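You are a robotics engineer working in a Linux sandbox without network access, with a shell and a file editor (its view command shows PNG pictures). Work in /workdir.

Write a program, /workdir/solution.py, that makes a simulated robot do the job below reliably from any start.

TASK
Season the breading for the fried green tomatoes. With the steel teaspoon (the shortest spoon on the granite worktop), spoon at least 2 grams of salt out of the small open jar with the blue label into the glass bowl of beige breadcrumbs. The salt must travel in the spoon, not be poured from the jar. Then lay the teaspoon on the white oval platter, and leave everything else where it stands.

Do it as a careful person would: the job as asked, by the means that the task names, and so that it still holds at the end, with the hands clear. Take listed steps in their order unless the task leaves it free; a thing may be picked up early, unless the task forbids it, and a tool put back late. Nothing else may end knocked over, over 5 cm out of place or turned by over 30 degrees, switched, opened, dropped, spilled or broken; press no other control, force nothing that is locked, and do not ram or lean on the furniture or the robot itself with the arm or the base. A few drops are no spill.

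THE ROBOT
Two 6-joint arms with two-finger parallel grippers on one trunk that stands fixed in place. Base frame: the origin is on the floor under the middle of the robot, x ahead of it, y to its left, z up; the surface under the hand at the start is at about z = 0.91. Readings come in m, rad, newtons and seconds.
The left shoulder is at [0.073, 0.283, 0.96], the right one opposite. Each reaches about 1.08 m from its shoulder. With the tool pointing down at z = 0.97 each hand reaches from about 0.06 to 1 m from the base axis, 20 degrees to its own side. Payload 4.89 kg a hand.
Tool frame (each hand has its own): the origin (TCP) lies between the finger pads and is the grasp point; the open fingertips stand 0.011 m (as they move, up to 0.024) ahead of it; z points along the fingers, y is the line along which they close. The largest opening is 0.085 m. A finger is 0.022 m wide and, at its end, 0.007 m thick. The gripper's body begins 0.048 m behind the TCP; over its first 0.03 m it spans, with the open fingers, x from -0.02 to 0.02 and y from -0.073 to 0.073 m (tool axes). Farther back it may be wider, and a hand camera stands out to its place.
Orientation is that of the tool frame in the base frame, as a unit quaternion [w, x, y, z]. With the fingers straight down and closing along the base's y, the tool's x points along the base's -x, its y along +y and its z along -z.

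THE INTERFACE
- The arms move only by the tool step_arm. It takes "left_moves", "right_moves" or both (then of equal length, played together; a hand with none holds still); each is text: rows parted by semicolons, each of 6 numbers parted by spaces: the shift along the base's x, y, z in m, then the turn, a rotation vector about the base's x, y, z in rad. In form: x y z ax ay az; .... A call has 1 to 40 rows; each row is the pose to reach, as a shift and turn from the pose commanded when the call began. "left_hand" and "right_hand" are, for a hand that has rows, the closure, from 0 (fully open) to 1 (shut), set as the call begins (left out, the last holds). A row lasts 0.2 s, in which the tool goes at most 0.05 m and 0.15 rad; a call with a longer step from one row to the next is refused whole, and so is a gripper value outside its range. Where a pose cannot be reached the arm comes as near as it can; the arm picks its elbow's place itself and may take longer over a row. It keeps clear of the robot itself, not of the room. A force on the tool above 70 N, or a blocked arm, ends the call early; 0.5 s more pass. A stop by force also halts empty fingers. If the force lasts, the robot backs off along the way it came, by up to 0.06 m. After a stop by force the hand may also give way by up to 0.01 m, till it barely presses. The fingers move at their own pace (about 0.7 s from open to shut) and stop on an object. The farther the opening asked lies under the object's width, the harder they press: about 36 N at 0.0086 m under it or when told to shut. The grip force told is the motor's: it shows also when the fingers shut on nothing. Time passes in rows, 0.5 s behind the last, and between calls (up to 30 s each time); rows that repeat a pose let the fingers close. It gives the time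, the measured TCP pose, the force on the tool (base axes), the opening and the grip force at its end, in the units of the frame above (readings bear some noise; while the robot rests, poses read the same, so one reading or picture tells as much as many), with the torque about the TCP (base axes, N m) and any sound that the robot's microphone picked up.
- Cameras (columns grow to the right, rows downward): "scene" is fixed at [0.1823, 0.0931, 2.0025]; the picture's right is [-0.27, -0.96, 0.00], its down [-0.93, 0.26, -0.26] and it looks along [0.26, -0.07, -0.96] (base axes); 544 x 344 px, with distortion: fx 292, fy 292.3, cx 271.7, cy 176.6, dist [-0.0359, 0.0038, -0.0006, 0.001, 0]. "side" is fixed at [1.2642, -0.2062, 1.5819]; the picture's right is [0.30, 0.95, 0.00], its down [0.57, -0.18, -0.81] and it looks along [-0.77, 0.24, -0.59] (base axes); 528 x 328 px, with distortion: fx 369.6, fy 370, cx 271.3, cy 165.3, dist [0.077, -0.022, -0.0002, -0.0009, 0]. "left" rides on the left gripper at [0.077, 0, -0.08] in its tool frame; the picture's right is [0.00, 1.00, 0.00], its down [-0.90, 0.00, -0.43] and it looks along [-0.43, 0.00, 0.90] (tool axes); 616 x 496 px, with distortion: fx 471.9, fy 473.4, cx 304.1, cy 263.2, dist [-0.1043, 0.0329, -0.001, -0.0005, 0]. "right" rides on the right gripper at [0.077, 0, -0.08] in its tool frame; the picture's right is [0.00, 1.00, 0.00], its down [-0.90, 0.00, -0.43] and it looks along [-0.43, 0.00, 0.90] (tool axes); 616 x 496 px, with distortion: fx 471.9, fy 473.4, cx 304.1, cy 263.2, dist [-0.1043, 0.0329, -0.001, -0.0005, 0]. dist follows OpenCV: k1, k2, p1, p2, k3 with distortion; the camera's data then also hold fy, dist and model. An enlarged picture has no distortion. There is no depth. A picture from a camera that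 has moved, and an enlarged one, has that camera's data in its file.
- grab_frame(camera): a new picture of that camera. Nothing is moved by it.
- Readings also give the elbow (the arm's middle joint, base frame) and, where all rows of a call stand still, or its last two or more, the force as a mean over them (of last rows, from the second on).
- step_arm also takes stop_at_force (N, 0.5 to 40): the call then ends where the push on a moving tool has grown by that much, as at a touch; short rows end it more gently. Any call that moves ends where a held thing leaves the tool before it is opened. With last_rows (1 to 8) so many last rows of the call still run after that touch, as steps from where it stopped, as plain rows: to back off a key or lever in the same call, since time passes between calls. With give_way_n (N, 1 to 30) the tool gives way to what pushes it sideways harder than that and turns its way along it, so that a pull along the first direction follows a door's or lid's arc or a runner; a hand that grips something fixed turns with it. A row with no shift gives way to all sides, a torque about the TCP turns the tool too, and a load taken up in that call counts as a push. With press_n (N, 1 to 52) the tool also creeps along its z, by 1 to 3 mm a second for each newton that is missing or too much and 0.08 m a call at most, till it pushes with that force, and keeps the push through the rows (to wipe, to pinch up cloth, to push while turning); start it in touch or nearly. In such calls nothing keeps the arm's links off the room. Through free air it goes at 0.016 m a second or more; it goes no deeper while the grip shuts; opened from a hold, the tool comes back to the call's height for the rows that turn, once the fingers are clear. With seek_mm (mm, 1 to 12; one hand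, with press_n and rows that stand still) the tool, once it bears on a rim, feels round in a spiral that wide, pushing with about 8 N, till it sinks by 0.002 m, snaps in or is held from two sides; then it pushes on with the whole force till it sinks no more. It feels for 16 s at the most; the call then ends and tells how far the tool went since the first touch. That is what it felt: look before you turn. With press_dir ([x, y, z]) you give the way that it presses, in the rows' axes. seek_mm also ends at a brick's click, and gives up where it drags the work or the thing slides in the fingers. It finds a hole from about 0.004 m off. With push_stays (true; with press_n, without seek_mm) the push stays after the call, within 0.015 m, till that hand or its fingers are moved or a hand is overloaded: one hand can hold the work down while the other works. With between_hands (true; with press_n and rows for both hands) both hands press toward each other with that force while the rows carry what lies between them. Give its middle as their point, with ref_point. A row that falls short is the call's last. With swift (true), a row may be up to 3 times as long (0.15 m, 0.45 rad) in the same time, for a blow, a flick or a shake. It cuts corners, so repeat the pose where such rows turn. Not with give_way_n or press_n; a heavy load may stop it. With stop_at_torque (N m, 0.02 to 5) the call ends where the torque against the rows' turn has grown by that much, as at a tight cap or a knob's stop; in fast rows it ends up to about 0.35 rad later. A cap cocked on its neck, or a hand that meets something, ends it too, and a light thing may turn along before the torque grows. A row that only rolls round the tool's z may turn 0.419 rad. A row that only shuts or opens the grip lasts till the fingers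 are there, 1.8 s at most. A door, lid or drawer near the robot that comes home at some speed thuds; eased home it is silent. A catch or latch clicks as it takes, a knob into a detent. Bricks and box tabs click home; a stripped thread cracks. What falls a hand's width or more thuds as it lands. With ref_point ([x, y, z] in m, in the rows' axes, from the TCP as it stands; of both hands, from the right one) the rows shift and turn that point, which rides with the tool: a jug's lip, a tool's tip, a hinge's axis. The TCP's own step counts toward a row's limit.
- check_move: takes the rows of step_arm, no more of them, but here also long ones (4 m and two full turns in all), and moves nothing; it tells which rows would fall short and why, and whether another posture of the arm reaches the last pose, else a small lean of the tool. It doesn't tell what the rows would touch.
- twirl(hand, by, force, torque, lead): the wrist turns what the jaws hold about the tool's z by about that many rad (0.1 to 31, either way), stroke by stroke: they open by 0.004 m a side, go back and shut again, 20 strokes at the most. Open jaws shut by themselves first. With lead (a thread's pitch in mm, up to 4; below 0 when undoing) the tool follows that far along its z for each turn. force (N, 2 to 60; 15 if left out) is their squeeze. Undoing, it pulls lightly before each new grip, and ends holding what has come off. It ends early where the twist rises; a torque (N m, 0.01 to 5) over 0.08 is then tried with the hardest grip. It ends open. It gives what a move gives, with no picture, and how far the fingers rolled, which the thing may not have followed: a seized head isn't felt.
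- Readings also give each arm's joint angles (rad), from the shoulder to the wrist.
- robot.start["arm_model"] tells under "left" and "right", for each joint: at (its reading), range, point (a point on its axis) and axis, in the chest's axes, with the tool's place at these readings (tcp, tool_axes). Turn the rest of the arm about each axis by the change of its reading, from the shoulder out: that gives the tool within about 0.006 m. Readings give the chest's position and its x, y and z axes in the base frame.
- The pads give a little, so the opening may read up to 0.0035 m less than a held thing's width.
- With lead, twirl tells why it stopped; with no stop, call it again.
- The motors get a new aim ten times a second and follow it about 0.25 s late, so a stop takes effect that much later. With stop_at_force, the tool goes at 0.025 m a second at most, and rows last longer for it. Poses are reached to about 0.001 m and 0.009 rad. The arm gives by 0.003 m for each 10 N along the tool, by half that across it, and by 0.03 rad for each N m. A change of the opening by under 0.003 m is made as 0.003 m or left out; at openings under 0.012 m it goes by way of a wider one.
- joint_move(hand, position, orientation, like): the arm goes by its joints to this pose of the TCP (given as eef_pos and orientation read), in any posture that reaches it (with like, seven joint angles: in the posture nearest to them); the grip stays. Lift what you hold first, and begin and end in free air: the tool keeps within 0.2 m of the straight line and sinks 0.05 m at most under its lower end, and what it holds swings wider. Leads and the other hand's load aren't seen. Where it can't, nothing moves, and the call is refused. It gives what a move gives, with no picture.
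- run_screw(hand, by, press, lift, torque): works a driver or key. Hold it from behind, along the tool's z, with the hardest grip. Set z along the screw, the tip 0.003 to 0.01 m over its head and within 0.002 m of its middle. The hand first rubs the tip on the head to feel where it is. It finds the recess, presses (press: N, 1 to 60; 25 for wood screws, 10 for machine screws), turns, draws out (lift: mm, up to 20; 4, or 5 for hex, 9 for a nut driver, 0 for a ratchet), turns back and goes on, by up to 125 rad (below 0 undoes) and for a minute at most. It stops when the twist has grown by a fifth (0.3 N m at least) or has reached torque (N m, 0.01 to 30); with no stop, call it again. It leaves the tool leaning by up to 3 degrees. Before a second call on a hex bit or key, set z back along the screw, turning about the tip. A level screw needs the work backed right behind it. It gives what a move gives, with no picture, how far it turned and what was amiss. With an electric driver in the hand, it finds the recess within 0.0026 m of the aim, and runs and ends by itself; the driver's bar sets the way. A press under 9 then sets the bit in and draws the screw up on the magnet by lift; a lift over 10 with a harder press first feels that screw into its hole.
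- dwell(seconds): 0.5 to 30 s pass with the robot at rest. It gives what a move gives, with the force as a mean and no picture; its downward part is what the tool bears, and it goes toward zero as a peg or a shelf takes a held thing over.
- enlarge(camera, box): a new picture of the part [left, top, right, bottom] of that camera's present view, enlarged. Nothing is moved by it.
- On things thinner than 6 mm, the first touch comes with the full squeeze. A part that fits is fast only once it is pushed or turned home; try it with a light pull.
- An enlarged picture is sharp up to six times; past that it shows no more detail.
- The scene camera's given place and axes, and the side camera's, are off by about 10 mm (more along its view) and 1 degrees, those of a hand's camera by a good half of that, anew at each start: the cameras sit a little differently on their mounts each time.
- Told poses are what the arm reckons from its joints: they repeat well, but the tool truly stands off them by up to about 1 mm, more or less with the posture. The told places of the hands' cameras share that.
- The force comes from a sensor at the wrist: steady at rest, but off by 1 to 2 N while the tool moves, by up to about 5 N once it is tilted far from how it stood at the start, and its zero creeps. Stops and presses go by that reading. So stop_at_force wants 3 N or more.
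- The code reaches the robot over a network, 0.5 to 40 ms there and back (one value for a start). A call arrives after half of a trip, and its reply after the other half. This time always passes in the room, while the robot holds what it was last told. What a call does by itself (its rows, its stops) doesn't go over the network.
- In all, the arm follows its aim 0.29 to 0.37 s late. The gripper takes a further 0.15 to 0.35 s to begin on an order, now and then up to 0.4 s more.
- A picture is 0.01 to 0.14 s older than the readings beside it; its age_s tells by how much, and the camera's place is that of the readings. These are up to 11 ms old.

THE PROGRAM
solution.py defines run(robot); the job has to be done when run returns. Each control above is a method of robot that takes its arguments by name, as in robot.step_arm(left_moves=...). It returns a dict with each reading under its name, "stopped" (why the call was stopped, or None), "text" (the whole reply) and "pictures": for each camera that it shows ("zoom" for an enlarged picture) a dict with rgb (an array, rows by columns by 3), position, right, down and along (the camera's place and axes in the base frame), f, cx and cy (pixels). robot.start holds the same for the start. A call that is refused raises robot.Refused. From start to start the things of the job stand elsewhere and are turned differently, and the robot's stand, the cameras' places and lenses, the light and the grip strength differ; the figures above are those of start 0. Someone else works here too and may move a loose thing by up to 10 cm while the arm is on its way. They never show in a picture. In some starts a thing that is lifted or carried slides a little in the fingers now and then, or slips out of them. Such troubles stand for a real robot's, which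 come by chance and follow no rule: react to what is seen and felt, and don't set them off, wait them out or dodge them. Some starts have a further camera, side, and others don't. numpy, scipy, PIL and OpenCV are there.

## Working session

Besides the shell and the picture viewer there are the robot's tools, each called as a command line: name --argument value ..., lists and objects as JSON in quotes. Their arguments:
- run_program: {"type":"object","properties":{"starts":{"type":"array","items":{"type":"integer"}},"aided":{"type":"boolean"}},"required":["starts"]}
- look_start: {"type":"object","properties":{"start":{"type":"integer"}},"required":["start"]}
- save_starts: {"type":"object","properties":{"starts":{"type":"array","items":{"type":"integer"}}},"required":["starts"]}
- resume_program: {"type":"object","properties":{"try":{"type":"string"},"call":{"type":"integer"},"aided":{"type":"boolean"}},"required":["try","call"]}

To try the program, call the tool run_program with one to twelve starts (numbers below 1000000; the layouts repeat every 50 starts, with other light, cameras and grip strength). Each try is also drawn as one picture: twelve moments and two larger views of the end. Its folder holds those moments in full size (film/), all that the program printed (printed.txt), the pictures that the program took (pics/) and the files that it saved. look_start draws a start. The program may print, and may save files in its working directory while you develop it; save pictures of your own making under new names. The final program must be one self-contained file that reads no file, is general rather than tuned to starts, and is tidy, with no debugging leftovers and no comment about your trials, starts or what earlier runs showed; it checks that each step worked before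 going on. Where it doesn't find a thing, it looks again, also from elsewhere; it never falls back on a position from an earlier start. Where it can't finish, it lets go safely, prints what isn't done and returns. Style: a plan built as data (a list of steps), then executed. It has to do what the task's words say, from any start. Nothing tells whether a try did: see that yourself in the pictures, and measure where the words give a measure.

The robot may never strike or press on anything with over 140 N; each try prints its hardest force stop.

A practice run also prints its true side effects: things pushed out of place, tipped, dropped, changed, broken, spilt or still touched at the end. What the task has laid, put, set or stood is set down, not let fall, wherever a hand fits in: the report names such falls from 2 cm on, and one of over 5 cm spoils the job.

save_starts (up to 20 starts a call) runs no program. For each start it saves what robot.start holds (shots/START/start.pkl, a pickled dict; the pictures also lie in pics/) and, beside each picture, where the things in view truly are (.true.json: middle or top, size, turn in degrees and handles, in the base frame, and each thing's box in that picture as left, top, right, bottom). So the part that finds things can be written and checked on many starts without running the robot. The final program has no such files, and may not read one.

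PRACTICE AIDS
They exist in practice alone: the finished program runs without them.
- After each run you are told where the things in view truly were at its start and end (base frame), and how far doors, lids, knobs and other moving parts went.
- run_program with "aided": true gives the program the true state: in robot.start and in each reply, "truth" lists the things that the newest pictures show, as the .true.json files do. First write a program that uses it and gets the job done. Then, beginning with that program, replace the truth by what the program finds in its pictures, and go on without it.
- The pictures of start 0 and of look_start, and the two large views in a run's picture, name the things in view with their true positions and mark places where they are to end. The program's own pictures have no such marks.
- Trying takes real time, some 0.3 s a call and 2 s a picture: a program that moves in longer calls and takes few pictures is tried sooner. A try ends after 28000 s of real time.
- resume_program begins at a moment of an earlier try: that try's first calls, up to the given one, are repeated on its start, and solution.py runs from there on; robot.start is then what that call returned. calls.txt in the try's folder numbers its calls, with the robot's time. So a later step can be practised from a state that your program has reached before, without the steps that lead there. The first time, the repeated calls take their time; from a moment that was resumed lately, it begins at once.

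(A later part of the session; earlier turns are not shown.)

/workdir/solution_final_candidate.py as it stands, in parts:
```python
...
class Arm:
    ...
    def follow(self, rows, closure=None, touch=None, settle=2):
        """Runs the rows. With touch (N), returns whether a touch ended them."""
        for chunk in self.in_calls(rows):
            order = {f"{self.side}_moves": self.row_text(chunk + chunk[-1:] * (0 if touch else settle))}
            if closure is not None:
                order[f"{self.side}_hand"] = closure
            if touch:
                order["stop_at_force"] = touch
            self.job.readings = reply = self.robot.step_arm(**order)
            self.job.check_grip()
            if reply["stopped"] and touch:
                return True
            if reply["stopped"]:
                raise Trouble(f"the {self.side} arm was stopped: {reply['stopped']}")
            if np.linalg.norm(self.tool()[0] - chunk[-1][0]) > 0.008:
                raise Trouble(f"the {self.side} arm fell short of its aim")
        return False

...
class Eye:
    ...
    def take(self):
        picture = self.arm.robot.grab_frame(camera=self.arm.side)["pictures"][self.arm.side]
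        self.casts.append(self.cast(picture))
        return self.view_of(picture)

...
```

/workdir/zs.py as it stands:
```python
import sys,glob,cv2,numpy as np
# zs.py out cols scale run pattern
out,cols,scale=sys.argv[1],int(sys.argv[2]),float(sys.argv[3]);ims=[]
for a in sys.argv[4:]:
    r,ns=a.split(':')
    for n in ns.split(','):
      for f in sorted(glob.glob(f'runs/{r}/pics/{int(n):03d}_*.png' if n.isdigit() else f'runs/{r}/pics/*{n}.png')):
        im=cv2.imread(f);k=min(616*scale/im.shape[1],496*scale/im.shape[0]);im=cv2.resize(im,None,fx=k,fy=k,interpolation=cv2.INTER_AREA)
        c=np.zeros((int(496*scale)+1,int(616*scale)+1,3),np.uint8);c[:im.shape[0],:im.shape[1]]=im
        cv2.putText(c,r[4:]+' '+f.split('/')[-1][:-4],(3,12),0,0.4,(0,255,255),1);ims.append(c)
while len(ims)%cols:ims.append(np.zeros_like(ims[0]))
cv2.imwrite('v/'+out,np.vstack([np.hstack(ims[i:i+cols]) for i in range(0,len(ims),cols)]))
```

```bash
cd /workdir && cat src/f_job.py
```

```text
# ------------------------------------------------------------------ the job

WANTED_GRAMS, AIMED_GRAMS = 2.0, 2.6    # the second allows for a misjudged spoonful
OPEN, HALF_OPEN, SHUT = 0.0, 0.7, 1.0
ON_EDGE = 0.0038                        # a smaller opening means that the spoon has rolled on its side
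TOUCH = 4.0                             # N
CLEAR = 0.125                           # height at which hand and spoon pass over jar and bowl

Grip = namedtuple("Grip", "distance lean facing depth", defaults=(0, 0, 0.0))
# Leaning back, the hand can tip the spoon steeply into the jar, and the camera sees into its bowl.
WORKING_GRIP = Grip(0.092, 30)
TURNING_GRIPS = [Grip(distance, lean, facing)
                 for distance in (0.092, 0.07, 0.108, 0.058) for lean in (0, 15, -15) for facing in (0, 180)]
PRESSING_GRIPS = [Grip(0.115, 30), Grip(0.12), Grip(0.12, 0, 180), Grip(0.115, -15)]
RETRIEVING_GRIPS = [Grip(0.105, lean, 0, 0.005) for lean in (30, 15, 0)]

# Where the spoon has no room, it is laid down this far off; never nearer to the worktop's front edge.
SHIFTS = np.array([(0, 0, 0), (0, -0.05, 0), (0.05, 0, 0), (0, 0.05, 0), (0, -0.1, 0), (0, 0.1, 0)])

# The hand that is not needed waits here.
PARKED = Pose(np.array([0.24, -0.42, 1.61]), 180, 38, 36)
# Spots that are looked at in turn; together they cover the worktop within reach.
LOOKOUTS = [(0.36, 0.22), (0.38, -0.14), (0.76, 0.14), (0.62, -0.08), (0.36, -0.34), (0.42, 0.48), (0.72, 0.42),
            (0.42, 0.04)]

# With the spoon's tip here, the camera sees spoon and jar side by side.
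BESIDE_JAR = np.array([0.04, 0.058, CLEAR])
# The tip's way through the jar: ahead of its axis (mm), over the worktop (mm), pitch. It goes down to the
# floor, across it and up the far wall, which keeps the salt on the spoon while that comes level.
STROKE = [(15, 84, 10), (12, 56, 40), (-2, 44, 70), (-6, 28, 80), (-5, 15, 79), (-5, 6.5, 78), (-5, 6.5, 78),
          (8, 6.5, 65), (19, 6.5, 58), (28, 6.5, 54), (28, 6.5, 54), (28, 20, 45), (28, 30, 37.5), (28, 40, 28.5),
          (28, 50, 18.5), (28, 60, 9), (25, 84, -8)]
# The wall is nearer than that (mm), so the tip stays on it and nudges the jar; but only for so many strokes.
JAR_WALL, NUDGING_STROKES = 22.5, 5
# A stroke leaves a hollow, so one after another takes these headings past the arm's own.
SCOOPING_TURNS = (105, 165, 75)
# The tip's way over the middle of the crumbs: over the worktop (mm), heading past the arm's own, pitch, roll.
TIPPING = [(130, 32, -8, 0), (95, 42, 20, -20), (70, 62, 65, -70)]


class Job:
    """What is known of the scene and of the work done, and the actions that the plan calls."""

    def __init__(self, robot):
        self.robot, self.readings = robot, robot.start
        self.worktop = WORKTOP_Z
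        self.arm, self.idle_arm = Arm(self, "left"), Arm(self, "right")
        self.eye = self.arm.eye
        self.seen = {}              # each thing's pose when it was last seen
        self.resting_place = None   # a free place for the spoon, where the working grip has reached it
        self.parked = self.calibrated = self.laid = False
        self.unsettled = self.lost_at_jar = self.grip_is_good = self.dipping = self.loaded = False
        self.strokes, self.added = 0, 0.0

    # -------------------------------------------------------------- state

    @property
    def held(self):
        return self.arm.held

    @property
    def spoon_waits(self):
        return self.calibrated and not (self.held or self.laid)

    @property
    def seasoned(self):
        return self.added >= AIMED_GRAMS

    @property
    def wants_salt(self):
        return self.held and not (self.loaded or self.seasoned)

    def obstacles(self):
        sizes = {CRUMBS: (BOWL_RADIUS, BOWL_HEIGHT)}
        if not self.dipping:
            sizes[JAR] = (JAR_RADIUS, JAR_HEIGHT)
        return [Obstacle(self.seen[thing].point, radius, self.worktop + height)
                for thing, (radius, height) in sizes.items() if thing in self.seen]

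    def from_platter(self, spoon):
        """How far out each point of the spoon lies, where the platter's middle is 0 and its rim 1."""
        platter = self.seen[PLATTER]
        points = (placed(TEASPOON.outline, spoon) - platter.point) @ attitude(platter.heading)
        return np.linalg.norm(points[:, :2] / PLATTER_AXES, axis=1)

    def from_jar(self, spoon):
        return min(gap(point, self.seen[JAR].point) for point in placed(TEASPOON.outline, spoon)) - JAR_RADIUS

    def has_room(self, spoon):
        return self.from_jar(spoon) > 0.008 and self.from_platter(spoon).min() > 1.05

    def check_grip(self):
        left = "left the tool" in (self.readings["stopped"] or "") or self.arm.read("gripper_width") < 0.0012
        if self.held and left:
            self.release(self.arm.where(self.held))
            self.lost_at_jar = self.from_jar(self.seen[TEASPOON]) < 0.03
            raise Trouble("the teaspoon slipped out of the fingers")

    def release(self, pose):
        self.seen[TEASPOON], self.arm.held, self.loaded, self.unsettled = pose, None, False, True

    # -------------------------------------------------------------- looking

    def get_clear(self):
        """Goes straight up till hand and spoon are above jar and bowl."""
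        place, tool = self.arm.tool()
        self.arm.rise(place[2] + self.worktop + CLEAR - 0.025 - self.arm.lowest(place, tool))
        self.dipping = False

    def look_down(self, spot, distance=0.44):
        """A view of a spot from above, with the least turn of the wrist; None if out of reach."""
        self.get_clear()
        target = at_height(spot, self.worktop)
        now, outward = self.arm.where(self.eye.frame).heading, self.arm.outward(target)
        headings = sorted(outward + np.arange(60, 301, 30), key=lambda heading: angle_between(heading, now))
        pitches = (0,) if self.loaded else (0, -15, 15)
        aims = [(heading, pitch) for pitch in pitches for heading in headings]
        # Open fingers are out of the camera's way.
        return self.eye.look_at(target, distance, aims, closure=None if self.held else OPEN)

    def look_round(self, spot, stands):
        """Views of a spot from those of the stands (heading past the arm's own, pitch, distance) in reach."""
        views = []
        for turn, pitch, distance in stands:
            aims = product(self.arm.outward(spot) + turn + np.array([0, -30, 30]), (pitch, pitch + 10, pitch - 10))
            views.append(self.eye.look_at(spot, distance, aims, closure=OPEN))
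        return [view for view in views if view]

    def notice(self, thing, view):
        """Whether a thing is found in the present view; its pose is kept."""
        floor = self.worktop
        if thing is TEASPOON and self.calibrated and self.from_platter(self.seen[thing]).mean() < 1:
            floor += PLATTER_FLOOR
        last = self.seen.get(thing)
        if thing is TEASPOON and view.origin[2] > floor + 0.3:
            # From afar a rim or a fork can pass for a spoon, so what looks like one gets a closer look.
            closer = (thing.find(self.eye.enlarge(placed(thing.outline, rough), 30), floor, last, rough.point)
                      for rough in thing.find(view, floor, last, allowance=0.1)[:2])
            poses = next(filter(None, closer), [])
        else:
            poses = thing.find(view, floor, last)
        if poses:
            self.seen[thing] = poses[0]
        return bool(poses)

    def search(self, things):
        """Finds things anew: first round where they last were, then all over the worktop."""
        last = [self.seen[thing].point for thing in things if thing in self.seen]
        spots = last + sorted(LOOKOUTS, key=lambda spot: gap(spot, last[0])) if last else LOOKOUTS
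        for distance, spot in product((0.44, 0.32), spots):
            if view := self.look_down(spot, distance):
                things = [thing for thing in things if not self.notice(thing, view)]
            if not things:
                return
        raise Trouble("could not find the " + " and the ".join(thing.name for thing in things))

    def hover(self, thing, way, tolerance):
        """Brings the spoon to the start of a way till a fresh look finds the thing where it was expected."""
        for _ in range(5):
            expected, start = self.seen[thing], way(self.seen[thing])[0]
            self.carry_to(start)
            in_view = self.notice(thing, self.eye.take())
            if not in_view:
                self.search([thing])
            if gap(self.seen[thing].point, expected.point) < tolerance:
                if not in_view:
                    self.carry_to(start)
                return
        raise Trouble(f"the {thing.name} does not stay where it is seen")

    def inspect_spoon(self):
        """Measures how the spoon sits in the fingers, and returns the grams of salt on it."""
        view = self.eye.enlarge(placed(HELD_SPOON.outline, self.arm.where(self.held)), 45)
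        tool, wanted = self.eye.tool_of(view), grip_frame(*WORKING_GRIP)
        grip = HELD_SPOON.grip_seen(view, tool, wanted) if self.arm.read("gripper_width") > ON_EDGE else None
        if grip is None:
            self.grip_is_good = False
            return 0.0
        self.arm.held = grip
        slide, _, sag = wanted.axes.T @ (grip.origin - wanted.origin)
        roll = np.degrees(rotation_vector(wanted.axes.T @ grip.axes)[0])
        self.grip_is_good = -0.005 < slide < 0.01 and -0.016 < sag < 0.008 and abs(roll) < 10
        return HELD_SPOON.grams(view, pose_of(grip, *tool))

    # -------------------------------------------------------------- handling the spoon

    def can_take(self, spoon, grip, margin=Arm.MARGIN):
        spoon = spoon._replace(roll=0.0)
        return self.arm.can_hold(grip_frame(*grip), [spoon, raised(spoon, CLEAR)], margin)

    def come_down(self, grip):
        """Brings the half-open fingers just over the spoon's handle, looking on the way; returns its pose."""
        frame, spoon = grip_frame(*grip), self.seen[TEASPOON]._replace(roll=0.0)
        # An upright hand has to stand nearer to the spoon's bowl to see all of it.
        watching = grip_frame(*grip._replace(distance=min(grip.distance, 0.055 + grip.lean / 800)))
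        self.get_clear()
        if not any(self.arm.travel(f, [raised(spoon, CLEAR)], closure=HALF_OPEN) for f in (watching, frame)):
            raise Trouble("no free way to the teaspoon")
        for heights in [(0.03,), (0.012,)] if grip is WORKING_GRIP else [(CLEAR, 0.012)]:
            expected, view = spoon, self.eye.take()
            self.notice(JAR, view)
            if not self.notice(TEASPOON, view):
                self.unsettled = True
                raise Trouble("the teaspoon is not to be seen where it was")
            spoon = self.seen[TEASPOON]._replace(roll=0.0)
            if gap(spoon.point, expected.point) > 0.012 or angle_between(spoon.heading, expected.heading) > 8:
                raise Trouble("the teaspoon has moved")
            self.arm.move(frame, [raised(spoon, height) for height in heights], step=0.02)
        return spoon

    def touch_down(self, frame, pose, depth=0.012):
        """Goes down slowly, at most that far under the pose; returns whether something was felt."""
        return self.arm.move(frame, [raised(pose, -depth)], step=0.001, touch=TOUCH)

    def pinch(self, grip):
        """Takes the lying spoon by its handle: just off what that lies on, or in the air past the worktop's edge."""
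        frame, spoon = grip_frame(*grip), self.come_down(grip)
        self.touch_down(frame, spoon)
        self.arm.move(frame, [raised(self.arm.where(frame), 0.001)])
        self.shut_on_handle(frame)

    def shut_on_handle(self, frame):
        self.arm.set_fingers(SHUT)
        if not 0.0015 < self.arm.read("gripper_width") < 0.011:
            self.arm.set_fingers(HALF_OPEN)
            self.unsettled = True
            raise Trouble("the fingers missed the teaspoon's handle")
        self.arm.held, self.grip_is_good = frame, False

    def carry_to(self, pose):
        self.get_clear()
        if self.loaded:
            self.arm.move(self.held, [pose], step=0.025, turn=6)
        elif not self.arm.travel(self.held, [pose]):
            raise Trouble("no free way for the teaspoon")

    def first_way(self, ways, margin=0.008):
        """The first of several lists of poses that the spoon can be taken through."""
        for poses in ways:
            if self.arm.can_hold(self.held, poses, margin):
                return poses
        raise Trouble("the teaspoon cannot be brought there")

    def way_down(self, places, height):
        """Over and on the first place in reach; tip first, if the spoon has sagged too far to lie level."""
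        poses = (place._replace(pitch=pitch) for pitch, place in product((0, 8, 16, 24), places))
        return self.first_way([raised(pose, height), pose] for pose in poses)

    def set_down(self, pose):
        """Lowers the spoon from above the pose till it lies, and lets go."""
        self.arm.move(self.held, [raised(pose, 0.016)], step=0.02)
        if not self.touch_down(self.held, pose, depth=0.02 + 0.0016 * pose.pitch):
            raise Trouble("felt nothing under the teaspoon")
        self.release(pose._replace(pitch=0.0))
        self.arm.set_fingers(HALF_OPEN)
        self.get_clear()

    def way_through(self, jar):
        """From beside the jar through the salt, and back beside it."""
        def stroke(turn):
            heading = self.arm.outward(jar.point) + turn
            farthest = np.inf if self.strokes < NUDGING_STROKES else JAR_WALL
            beside = Pose(jar.point + attitude(heading) @ BESIDE_JAR, heading)
            poses = [Pose(jar.point + (ahead(heading) * min(out, farthest) + UP * height) / 1000, heading, pitch)
                     for out, height, pitch in STROKE]
            return [beside, *poses, beside._replace(pitch=poses[-1].pitch)]

        turns = sorted(range(60, 211, 15), key=lambda turn: abs(turn - SCOOPING_TURNS[self.strokes % 3]))
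        return self.first_way(map(stroke, turns), margin=-0.01)

    def way_over(self, bowl):
        """Level over the crumbs, then tipped out; a little higher where the hand would meet the rim."""
        def tipping(more, lift):
            heading = self.arm.outward(bowl.point) + more
            poses = [Pose(bowl.point + UP * (height + lift) / 1000, heading + turn, pitch, roll)
                     for height, turn, pitch, roll in TIPPING]
            return [pose._replace(point=placed(np.array([0.012, 0, 0]), pose)) for pose in poses]

        return self.first_way(tipping(more, lift) for more in (0, -15, 15, -30, 30) for lift in (0, 10, 20, 30))

    def way_onto(self, platter):
        """From high enough to see the platter down to its middle."""
        rest = platter.point + UP * (PLATTER_FLOOR + SPOON_TIP_HEIGHT)
        places = [Pose(rest + shift * ahead(platter.heading) + SPOON_LENGTH / 2 * ahead(heading), heading)
                  for heading in platter.heading + np.array([0, 180, 30, 210, -30, 150, 60, 240, -60, 120])
                  for shift in (0, 0.03, -0.03)]
        return self.way_down(places, 0.24)

    # -------------------------------------------------------------- the plan's actions

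    def park_idle_arm(self):
        for arm in (self.idle_arm, self.arm):
            arm.rise(self.worktop + 0.32, step=0.04)
        if not self.idle_arm.travel(HAND, [PARKED]):
            raise Trouble("no free way for the idle arm")
        self.parked = True

    def survey(self):
        self.search([thing for thing in (TEASPOON, JAR, CRUMBS, PLATTER) if thing not in self.seen])

    def calibrate(self):
        spoon, jar = self.seen[TEASPOON].point, self.seen[JAR].point
        views = []
        for spot in (at_height(spoon + share * (jar - spoon), self.worktop) for share in (0.3, 0.6)):
            views += self.look_round(spot, [(105, 0, 0.42), (60, 10, 0.25), (130, -10, 0.3), (210, 25, 0.25)])
            measured = measure_mount(views, spot) if len(views) > 2 else None
            if measured:
                self.eye.mount_error, self.worktop = measured
                self.calibrated = True
                for thing in (TEASPOON, JAR):
                    last = self.seen[thing]
                    poses = thing.find(views[0], self.worktop, last, last.point)
                    self.seen[thing] = next((pose for pose in poses if gap(pose.point, last.point) < 0.03), last)
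                return
        raise Trouble("the camera's views of the worktop do not agree")

    def retrieve_spoon(self):
        """Takes the spoon off the jar, if that is where it has come to rest."""
        self.dipping = False
        self.arm.rise(self.worktop + 0.2)
        views = self.look_round(self.seen[JAR].point + UP * JAR_HEIGHT, [(120, 0, 0.3), (210, 25, 0.28)])
        if not (views and self.notice(JAR, views[0])):
            self.search([JAR])
            raise Trouble("the salt jar is not to be seen where it was")
        jar = self.seen[JAR]
        spoon = LEANING_SPOON.pose_seen(views, jar, self.seen[TEASPOON].heading)
        if spoon is None:
            self.lost_at_jar = False
            return
        frames = [grip_frame(*grip) for grip in RETRIEVING_GRIPS if self.can_take(spoon, grip)]
        if not (frames and self.arm.travel(frames[0], [raised(spoon, CLEAR)], closure=HALF_OPEN)):
            raise Trouble("no free way to the teaspoon")
        self.arm.move(frames[0], [spoon], step=0.015)
        self.shut_on_handle(frames[0])
        # Drawn out steeply, it leaves its salt in the jar.
        self.lost_at_jar, self.dipping = False, True
        self.arm.move(self.held, [Pose(jar.point + UP * height, spoon.heading, 72) for height in (0.045, 0.05, 0.09)],
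                      step=0.015, turn=6)

    def settle_spoon(self):
        """Finds the spoon anew. If it rests on one side of its bowl, a touch on the handle rights it."""
        self.search([TEASPOON])
        spoon = self.seen[TEASPOON]
        grip = next((grip for grip in PRESSING_GRIPS if self.can_take(spoon, grip)), None)
        if grip and abs(spoon.roll) > 10 and not self.seasoned:
            frame, spoon = grip_frame(*grip), self.come_down(grip)
            self.arm.set_fingers(SHUT)
            self.touch_down(frame, spoon)
            self.arm.move(frame, [raised(spoon, 0.012)], step=0.003)
        self.unsettled = False

    def turn_spoon(self):
        """Lays the spoon another way round where the working grip is out of reach or room."""
        spoon = self.seen[TEASPOON]._replace(roll=0.0)
        grips = [grip for grip in TURNING_GRIPS if self.can_take(spoon, grip)]
        for shift, by in product(SHIFTS, (40, -40, 180, 160, -160, 140, -140, 120, -120, 90, -90, 60, -60, 0)):
            goal = turned(spoon._replace(point=spoon.point + shift), by, SPOON_LENGTH / 2)
            nearby = [turned(goal, more, SPOON_LENGTH / 2) for more in (-6, 6)]
            if self.has_room(goal) and all(self.can_take(pose, WORKING_GRIP, margin=0.012) for pose in nearby):
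                if grip := next((grip for grip in grips if self.can_take(goal, grip)), None):
                    self.pinch(grip)
                    self.carry_to(raised(goal, CLEAR))
                    self.set_down(goal)
                    return
        raise Trouble("there is no room to take the teaspoon")

    def take_spoon(self):
        self.pinch(WORKING_GRIP)
        self.resting_place = self.resting_place or self.seen[TEASPOON]._replace(roll=0.0)
        self.get_clear()
        self.inspect_spoon()

    def put_spoon_back(self):
        place = self.resting_place or self.seen[TEASPOON]._replace(roll=0.0)
        places = [place._replace(point=place.point + shift) for shift in SHIFTS]
        over, pose = self.way_down([place for place in places if self.has_room(place)] or places, CLEAR)
        self.carry_to(over)
        self.set_down(pose)

    def fill_spoon(self):
        self.hover(JAR, self.way_through, 0.01)
        self.inspect_spoon()
        if not self.grip_is_good:
            raise Trouble("the teaspoon has shifted in the fingers")
        poses = self.way_through(self.seen[JAR])
        self.dipping, self.strokes = True, self.strokes + 1
        self.arm.move(self.held, poses, step=0.028, turn=8)
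        self.dipping, self.loaded = False, True
        self.inspect_spoon()

    def empty_spoon(self):
        self.hover(CRUMBS, self.way_over, 0.015)
        before = self.inspect_spoon()
        poses = self.way_over(self.seen[CRUMBS])
        self.arm.move(self.held, poses, step=0.02, turn=6, settle=3)
        self.loaded, self.added = False, self.added + before
        self.arm.move(self.held, poses[-2::-1])
        self.added -= min(before, self.inspect_spoon())

    def lay_spoon(self):
        self.hover(PLATTER, self.way_onto, 0.015)
        self.inspect_spoon()
        over, pose = self.way_onto(self.seen[PLATTER])
        self.carry_to(over)
        self.set_down(pose)
        self.search([PLATTER, TEASPOON])
        self.unsettled, self.laid = False, self.from_platter(self.seen[TEASPOON]).max() < 0.9

    def let_go(self):
        """Leaves things safe: the spoon laid down, the hand up."""
        for action in (self.put_spoon_back, self.get_clear) if self.held else (self.get_clear,):
            try:
                action()
            except (Trouble, self.robot.Refused) as trouble:
                print(f"Could not {action.__name__.replace('_', ' ')}: {trouble}.")


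# ------------------------------------------------------------------ the plan

# The first step that is due and has tries left is done next, so a slip or a thin spoonful leads back by itself.
Step = namedtuple("Step", "name action due tries")

PLAN = [
    Step("park the idle arm", Job.park_idle_arm, lambda job: not job.parked, 2),
    Step("find the things", Job.survey, lambda job: len(job.seen) < 4, 2),
    Step("measure the camera's mount", Job.calibrate, lambda job: len(job.seen) == 4 and not job.calibrated, 2),
    Step("take the teaspoon off the jar", Job.retrieve_spoon, lambda job: job.spoon_waits and job.lost_at_jar, 8),
    Step("find and right the teaspoon", Job.settle_spoon, lambda job: job.spoon_waits and job.unsettled, 50),
    Step("turn the teaspoon within reach", Job.turn_spoon,
         lambda job: job.spoon_waits and not job.can_take(job.seen[TEASPOON], WORKING_GRIP), 10),
    Step("take the teaspoon", Job.take_spoon, lambda job: job.spoon_waits, 40),
    Step("empty the teaspoon over the breadcrumbs", Job.empty_spoon, lambda job: job.loaded, 12),
    Step("put the teaspoon down for a new grip", Job.put_spoon_back,
         lambda job: job.wants_salt and not job.grip_is_good, 16),
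    Step("fill the teaspoon with salt", Job.fill_spoon, lambda job: job.wants_salt, 20),
    Step("lay the teaspoon on the platter", Job.lay_spoon, lambda job: job.held, 5),
]


def run(robot):
    job = Job(robot)
    tries, failed = {step: step.tries for step in PLAN}, []
    while step := next((step for step in PLAN if tries[step] and step.due(job)), None):
        tries[step] -= 1
        try:
            step.action(job)
            failed.clear()
        except (Trouble, robot.Refused) as trouble:
            print(f"While trying to {step.name}: {trouble}.")
            failed.append(step)
            if failed[-3:] == [step] * 3:
                tries[step] = 0
    job.let_go()
    print(f"At least {job.added:.1f} g of salt went into the breadcrumbs.")
    if job.added < WANTED_GRAMS:
        print(f"Not done: that is less than {WANTED_GRAMS:.0f} g.")
    print("The teaspoon lies on the platter." if job.laid else "Not done: the teaspoon is not on the platter.")
```

```bash
cd /workdir && python3 zs.py a.png 5 0.42 034_start36:34,38,42,45,57,63,64,68,82,86,97,103,104,108,122,123,127,141,156,157,161,175,176,180,232 && grep -v check_move runs/034_start36/calls.txt | sed -n 1,130p | tr '\n' ';' | sed 's/ s / /g; s/step_arm/S/g; s/grab_frame/G/g; s/enlarge/Z/g'
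```

```text
2 1.1 S;4 2.2 S;6 6.1 S;8 8.0 S;9 8.1 G;10 12.5 Z;12 17.8 S;13 17.8 G;14 23.2 Z;16 29.1 S;17 29.1 G;19 34.7 S;20 38.2 S;21 38.2 G;23 40.7 S;24 40.7 G;26 43.2 S;27 43.2 G;29 47.7 S;30 47.8 G;32 55.1 S;33 55.1 G;35 59.8 S;36 59.8 G;38 63.6 S;40 67.6 S;42 68.9 S;43 70.8 S;45 72.5 S;46 72.5 Z;48 74.9 S;50 77.3 S;51 77.3 G;52 82.5 Z;54 85.9 S;55 85.9 G;57 91.3 S;58 93.2 S;60 96.6 S;62 98.5 S;64 100.2 S;66 101.5 S;67 101.5 G;69 106.1 S;70 106.1 G;72 109.4 S;74 113.4 S;76 114.7 S;77 116.6 S;79 118.3 S;80 118.3 Z;82 121.0 S;84 123.5 S;85 123.5 G;86 126.5 Z;88 129.9 S;89 129.9 G;91 135.3 S;93 139.4 S;95 140.7 S;96 142.3 S;98 143.9 S;100 147.0 S;101 147.0 G;102 152.2 Z;104 157.3 S;105 157.3 G;107 164.9 S;108 166.7 S;110 170.1 S;112 172.0 S;114 173.8 S;116 175.4 S;117 175.5 G;119 180.7 S;121 182.2 S;123 183.5 S;124 185.3 S;125 187.0 S;127 188.7 S;129 193.2 S;130 193.3 G;131 197.9 Z;133 203.7 S;134 203.7 G;136 208.8 S;138 210.2 S;140 211.5 S;141 213.4 S;142 215.3 S;144 216.9 S;146 221.5 S;147 221.5 G;148 225.9 Z;150 231.4 S;151 231.4 G;153 237.2 S;155 238.6 S;157 239.9 S;158 241.8 S;159 243.5 S;161 245.2 S;163 249.7 S;164 249.7 G;165 254.1 Z;167 259.9 S;168 259.9 G;170 265.6 S;172 267.0 S;174 268.3 S;175 270.2 S;176 272.1 S;178 273.8 S;180 278.3 S;181 278.3 G;182 282.7 Z;184 288.5 S;185 288.5 G;187 294.2 S;189 295.7 S;191 297.0 S;192 298.9 S;193 300.6 S;195 302.2 S;197 306.8 S;198 306.8 G;199 311.2 Z;201 316.7 S;202 316.7 G;204 322.5 S;
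```

View /workdir/v/a.png

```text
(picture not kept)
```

```bash
cd /workdir && cat src/a_head.py src/b_arm.py
```

```text
"""Spoon salt from the open jar into the bowl of breadcrumbs, then lay the teaspoon on the platter.

One hand does the work and finds everything with its own camera; the other waits high up.
Lengths are in metres. Headings, pitches and rolls are in degrees.
"""
from collections import namedtuple
from itertools import product

import cv2
import numpy as np
from scipy import fft, ndimage
from scipy.optimize import least_squares, minimize
from scipy.spatial.transform import Rotation

# ------------------------------------------------------------------ the things

WORKTOP_Z = 0.91

# The teaspoon as it lies: distance from the tip, half width, height of the upper edge.
SPOON_SHAPE = np.array([
    [0, 3.0, 9.8], [2, 6.2, 9.7], [6, 9.0, 9.6], [11, 11.7, 9.6], [16, 13.4, 9.7],
    [21, 14.3, 9.8], [26, 14.5, 9.9], [31, 13.9, 10.0], [36, 12.1, 10.2], [41, 8.7, 10.6],
    [44, 4.9, 11.2], [47, 2.6, 12.2], [52, 2.1, 13.0], [60, 2.2, 12.3], [70, 2.5, 10.4],
    [80, 2.9, 8.2], [90, 3.4, 6.1], [100, 3.8, 4.0], [110, 4.1, 2.4], [120, 4.3, 1.5],
    [130, 4.4, 1.4], [137, 3.8, 2.0], [140, 1.0, 2.4]]) / 1000
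SPOON_LENGTH = 0.14
SPOON_BOWL_LENGTH = 0.045
SPOON_TIP_HEIGHT = 0.0096
# Salt on the spoon: the area that looks grainy (square mm, reflections included), grams in a flat heap of that size.
HEAPS = [(220, 0.0), (360, 0.7), (470, 1.45), (560, 2.4)]

JAR_RADIUS, JAR_MOUTH, JAR_HEIGHT, JAR_RING_HEIGHT = 0.030, 0.025, 0.064, 0.0475
BOWL_RADIUS, BOWL_HEIGHT = 0.102, 0.092
CRUMBS_RADIUS, CRUMBS_HEIGHT = 0.083, 0.029
PLATTER_AXES, PLATTER_HEIGHT, PLATTER_FLOOR = (0.18, 0.123), 0.028, 0.006

UP = np.array([0.0, 0.0, 1.0])


class Trouble(Exception):
    """A step did not work."""


# ------------------------------------------------------------------ geometry

# Where a frame is to stand: x along the heading and z up, then pitched down and rolled.
Pose = namedtuple("Pose", "point heading pitch roll", defaults=(0.0, 0.0))
# A frame that rides on the tool: its origin and axes in the tool's frame.
Frame = namedtuple("Frame", "origin axes")
# An upright cylinder that the hand keeps out of.
Obstacle = namedtuple("Obstacle", "centre radius top")


def attitude(heading, pitch=0.0, roll=0.0):
    return Rotation.from_euler("ZYX", [heading, pitch, roll], degrees=True).as_matrix()


def ahead(heading):
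    return attitude(heading)[:, 0]


def bearing(start, end):
    return np.degrees(np.arctan2(end[1] - start[1], end[0] - start[0]))


def at_height(point, z):
    return np.array([point[0], point[1], z])


def gap(a, b):
    """Distance between two points, seen from above."""
    return np.hypot(a[0] - b[0], a[1] - b[1])


def rotation_vector(matrix):
    return Rotation.from_matrix(matrix).as_rotvec()


def raised(pose, by):
    return pose._replace(point=pose.point + by * UP)


def turned(pose, by, distance):
    """A pose turned about the upright through a point that far behind its origin."""
    heading = pose.heading + by
    return pose._replace(point=pose.point + distance * (ahead(heading) - ahead(pose.heading)), heading=heading)


def angle_between(a, b):
    return abs((a - b + 180) % 360 - 180)


def tool_for(frame, pose):
    """The tool's place and axes that put a frame in a pose."""
    tool = attitude(*pose[1:]) @ frame.axes.T
    return pose.point - tool @ frame.origin, tool


def pose_of(frame, place, tool):
    """The pose that a frame has with the tool at this place and with these axes."""
    return Pose(place + tool @ frame.origin, *Rotation.from_matrix(tool @ frame.axes).as_euler("ZYX", degrees=True))


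# Pitch 0 has the fingers straight down and the camera on the heading's side of them.
HAND = Frame(np.zeros(3), np.diag([1.0, -1.0, -1.0]))


def grip_frame(distance, lean, facing, depth):
    """The spoon's tip frame with the fingers that far from the tip, and that far under what it would lie on."""
    axes = HAND.axes @ attitude(0, lean) @ attitude(facing)
    fingertip = np.array([-0.011 * np.sign(lean), 0.0, 0.024])
    return Frame(fingertip + axes @ [distance, 0.0, SPOON_TIP_HEIGHT + depth], axes)


# ------------------------------------------------------------------ the arms

class Chain:
    """Kinematics of one arm."""

    TURNING = [0, 1, 3, 4, 5, 6]

    def __init__(self, start, side):
        model = start["arm_model"][side]
        chest = np.array(start["chest position"])
        self.zero = np.array(model["at"])[self.TURNING]
        self.points = np.array(model["point"])[self.TURNING] + chest
        axes = np.array(model["axis"])[self.TURNING]
        self.axes = axes / np.linalg.norm(axes, axis=1, keepdims=True)
        self.tcp = np.array(model["tcp"]) + chest
        self.tool = Rotation.from_matrix(np.array(model["tool_axes"]).T).as_matrix()
        self.low, self.high = (np.array(model["range"])[self.TURNING] + [0.04, -0.04]).T
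        # Turned farther out, the shoulder would meet the worktop; leaning back, the elbow the room.
        self.low[:3] = np.maximum(self.low[:3], [-0.1, -0.85, 0.3])
        self.low[4], self.high[4] = 0.3, np.pi - 0.3

    def forward(self, angles):
        """The tool's place and axes, and each joint's point and axis."""
        turns = Rotation.from_rotvec(self.axes * (angles - self.zero)[:, None]).as_matrix()
        turned, shift, points, axes = np.eye(3), np.zeros(3), [], []
        for point, axis, turn in zip(self.points, self.axes, turns):
            points.append(turned @ point + shift)
            axes.append(turned @ axis)
            shift = shift + turned @ (point - turn @ point)
            turned = turned @ turn
        return turned @ self.tcp + shift, turned @ self.tool, np.array(points), np.array(axes)

    def solve(self, place, tool, angles):
        """Joint angles near the given ones that reach the pose, or None."""
        for _ in range(20):
            now, now_tool, points, axes = self.forward(angles)
            error = np.r_[place - now, 0.3 * rotation_vector(tool @ now_tool.T)]
            if np.linalg.norm(error) < 5e-4:
                return angles
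            jacobian = np.vstack([np.cross(axes, now - points).T, 0.3 * axes.T])
            step = np.linalg.solve(jacobian.T @ jacobian + 1e-5 * np.eye(6), jacobian.T @ error)
            angles = angles + step * min(1.0, 0.3 / np.abs(step).max())
        return None

    def posture(self, place, tool):
        """The joint angles that reach the pose with the elbow up, or None."""
        foot, angles = self.points[0], self.zero.copy()
        angles[0] += self.axes[0, 2] * np.radians(bearing(foot, place) - bearing(foot, self.tcp))
        _, now_tool, _, axes = self.forward(angles)
        angles[5] += rotation_vector(tool @ now_tool.T) @ axes[5]
        angles = self.solve(place, tool, angles)
        if angles is None:
            return None
        angles[5] = (angles[5] + np.pi) % (2 * np.pi) - np.pi
        return angles if ((angles >= self.low) & (angles <= self.high)).all() else None


def hand_hull():
    """Points on the half-open hand and its camera, in the tool's frame."""
    sections = [(0.011, 0.021, 0.024), (0.011, 0.027, 0.010), (0.013, 0.036, -0.008), (0.015, 0.046, -0.027),
                (0.017, 0.058, -0.05), (0.018, 0.068, -0.075), (0.03, 0.03, -0.107), (0.03, 0.03, -0.18)]
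    points = [(i * x, j * y, z) for x, y, z in sections for i in (-1, 1) for j in (-1, 0, 1)]
    points += [(x, y, z) for x, z in ((-0.056, -0.088), (0.087, -0.088), (0.098, -0.11))
               for y in (-0.017, 0.017)]
    return np.array(points)


class Arm:
    """One arm: plans paths for a frame on its tool, checks them and moves along them."""

    HULL = hand_hull()
    WRIST_RADIUS = 0.06
    MARGIN = 0.004

    def __init__(self, job, side):
        self.job, self.robot, self.side = job, job.robot, side
        self.chain = Chain(self.robot.start, side)
        self.eye = Eye(self)
        self.held = None    # the frame of the spoon's tip while it is in the fingers

    def read(self, name):
        return self.job.readings[f"{self.side}_{name}"]

    def tool(self):
        w, x, y, z = self.read("orientation")
        return np.array(self.read("eef_pos")), Rotation.from_quat([x, y, z, w]).as_matrix()

    def angles(self):
        return np.array(self.read("joint angles"))[Chain.TURNING]

    def where(self, frame):
        return pose_of(frame, *self.tool())

    def outward(self, point):
        """The heading from this arm's foot to a point."""
        return bearing(self.chain.points[0], point)

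    def lowest(self, place, tool):
        """The height of the lowest point of the hand and of what it holds."""
        points = np.vstack([self.HULL, self.held.origin]) if self.held else self.HULL
        return (place + points @ tool.T)[:, 2].min()

    def room(self, place, tool, angles):
        """The least distance from the hand and the wrist to an obstacle."""
        wrist = np.vstack([self.chain.forward(angles)[2][3:], place - 0.242 * tool[:, 2]])
        points = np.vstack([place + self.HULL @ tool.T, wrist])
        radii = np.r_[np.zeros(len(self.HULL)), np.full(len(wrist), self.WRIST_RADIUS)]
        least = wrist[:, 2].min() - self.WRIST_RADIUS - self.job.worktop - PLATTER_HEIGHT
        for obstacle in self.job.obstacles():
            beside = np.linalg.norm(points[:, :2] - obstacle.centre[:2], axis=1) - obstacle.radius
            least = min(least, (np.maximum(beside, points[:, 2] - obstacle.top) - radii).min())
        return least

    def can_hold(self, frame, poses, margin=MARGIN):
        """Whether the arm can take each of the poses, wherever it comes from."""
        for pose in poses:
            place, tool = tool_for(frame, pose)
            angles = self.chain.posture(place, tool)
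            if angles is None or self.room(place, tool, angles) < margin:
                return False
        return True

    def is_free(self, rows, margin=MARGIN):
        """Whether the joints can follow the rows, clear of what is known and of the robot itself."""
        angles = self.angles()
        low, high = np.minimum(self.chain.low, angles) - 0.02, np.maximum(self.chain.high, angles) + 0.02
        room = min(margin, self.room(*self.tool(), angles)) - 0.002
        for place, tool in rows:
            reached = self.chain.solve(place, tool, angles)
            if reached is None or np.abs(reached - angles).max() > 0.5:
                return False
            angles = reached
            if (angles < low).any() or (angles > high).any() or self.room(place, tool, angles) < room:
                return False
        some = rows[::-1][::len(rows) // 40 + 1][::-1]
        return "fall short" not in self.robot.check_move(**{f"{self.side}_moves": self.row_text(some)})["text"]

    @staticmethod
    def rows_along(tool_at, step, turn):
        """Tool poses, one a row, along a path that is given as a function from 0 to 1."""
        fine = [tool_at(t) for t in np.linspace(0, 1, 13)]
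        shift = max(np.linalg.norm(b[0] - a[0]) for a, b in zip(fine, fine[1:]))
        swing = max(np.linalg.norm(rotation_vector(b[1] @ a[1].T)) for a, b in zip(fine, fine[1:]))
        count = int(np.ceil(12 * max(shift / step, np.degrees(swing) / turn, 0.01)))
        return [tool_at(k / count) for k in range(1, count + 1)]

    def straight(self, frame, poses, step=0.04, turn=7.0, margin=MARGIN):
        """Rows that take the frame straight through the poses; None if no way round is free."""
        start = self.where(frame)
        swings = {winding: abs(poses[0].heading + winding - start.heading) for winding in range(-720, 721, 360)}
        for winding in sorted((winding for winding in swings if swings[winding] < 300), key=swings.get):
            keys = [np.r_[start.point, start[1:]]]
            keys += [np.r_[pose.point, pose.heading + winding, pose[2:]] for pose in poses]
            rows = []
            for a, b in zip(keys, keys[1:]):
                def tool_at(t, a=a, b=b):
                    values = a + (b - a) * t
                    return tool_for(frame, Pose(values[:3], *values[3:]))
                rows += self.rows_along(tool_at, step, turn)
            if self.is_free(rows, margin):
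                return rows
        return None

    def by_joints(self, frame, pose):
        """Rows that turn the joints evenly to a pose, lifted where they would dip; None if not free."""
        goal = tool_for(frame, pose)
        start, end = self.angles(), self.chain.posture(*goal)
        floor = min(self.lowest(*self.tool()), self.lowest(*goal))

        def tool_at(t):
            place, tool = self.chain.forward(start + (end - start) * t)[:2]
            return place + UP * max(0.0, floor - self.lowest(place, tool)), tool

        rows = self.rows_along(tool_at, 0.035, 7.0)
        return rows if self.is_free(rows) else None

    def row_text(self, rows):
        place, tool = self.tool()
        lines, last = [], np.zeros(3)
        for point, axes in rows:
            turn = rotation_vector(axes @ tool.T)
            if np.linalg.norm(turn - last) > np.pi:
                turn *= 1 - 2 * np.pi / np.linalg.norm(turn)
            lines.append(" ".join(f"{value:.5f}" for value in np.r_[point - place, turn]))
            last = turn
        return "; ".join(lines)

    @staticmethod
    def in_calls(rows):
        """The rows in parts that are short enough, and turn little enough, for one call each."""
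        part = []
        for row in rows:
            if len(part) == 37 or part and np.linalg.norm(rotation_vector(row[1] @ part[0][1].T)) > 2.6:
                yield part
                part = []
            part.append(row)
        yield part

    def follow(self, rows, closure=None, touch=None, settle=2):
        """Runs the rows. With touch (N), returns whether a touch ended them."""
        for chunk in self.in_calls(rows):
            order = {f"{self.side}_moves": self.row_text(chunk + chunk[-1:] * (0 if touch else settle))}
            if closure is not None:
                order[f"{self.side}_hand"] = closure
            if touch:
                order["stop_at_force"] = touch
            self.job.readings = reply = self.robot.step_arm(**order)
            self.job.check_grip()
            if reply["stopped"] and touch:
                return True
            if reply["stopped"]:
                raise Trouble(f"the {self.side} arm was stopped: {reply['stopped']}")
            if np.linalg.norm(self.tool()[0] - chunk[-1][0]) > 0.008:
                raise Trouble(f"the {self.side} arm fell short of its aim")
        return False

    def move(self, frame, poses, step=0.04, turn=7.0, touch=None, **how):
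        """Goes straight through the poses. A move that feels for a touch is aimed past what is in its way."""
        rows = self.straight(frame, poses, step, turn, -np.inf if touch else self.MARGIN)
        if rows is None:
            raise Trouble(f"the {self.side} arm finds no free way")
        return self.follow(rows, touch=touch, **how)

    def travel(self, frame, poses, **how):
        """Goes to the first of the poses that it has a free way to, and returns that pose or None."""
        for pose in poses:
            if self.can_hold(frame, [pose]):
                rows = self.straight(frame, [pose]) or self.by_joints(frame, pose)
                if rows:
                    self.follow(rows, **how)
                    return pose
        return None

    def rise(self, height, step=0.02):
        """Takes the hand up to a height; on a slant where the arm is too stretched or folded to go straight."""
        start = self.where(HAND)
        if start.point[2] > height - 0.005:
            return
        for out in (0, -0.03, 0.03, -0.08, 0.08):
            goal = at_height(start.point, height) + out * ahead(self.outward(start.point))
            if rows := self.straight(HAND, [start._replace(point=goal)], step):
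                self.follow(rows, settle=0)
                return
        raise Trouble(f"the {self.side} arm finds no free way up")

    def set_fingers(self, closure):
        self.follow([self.tool()], closure=closure)
```

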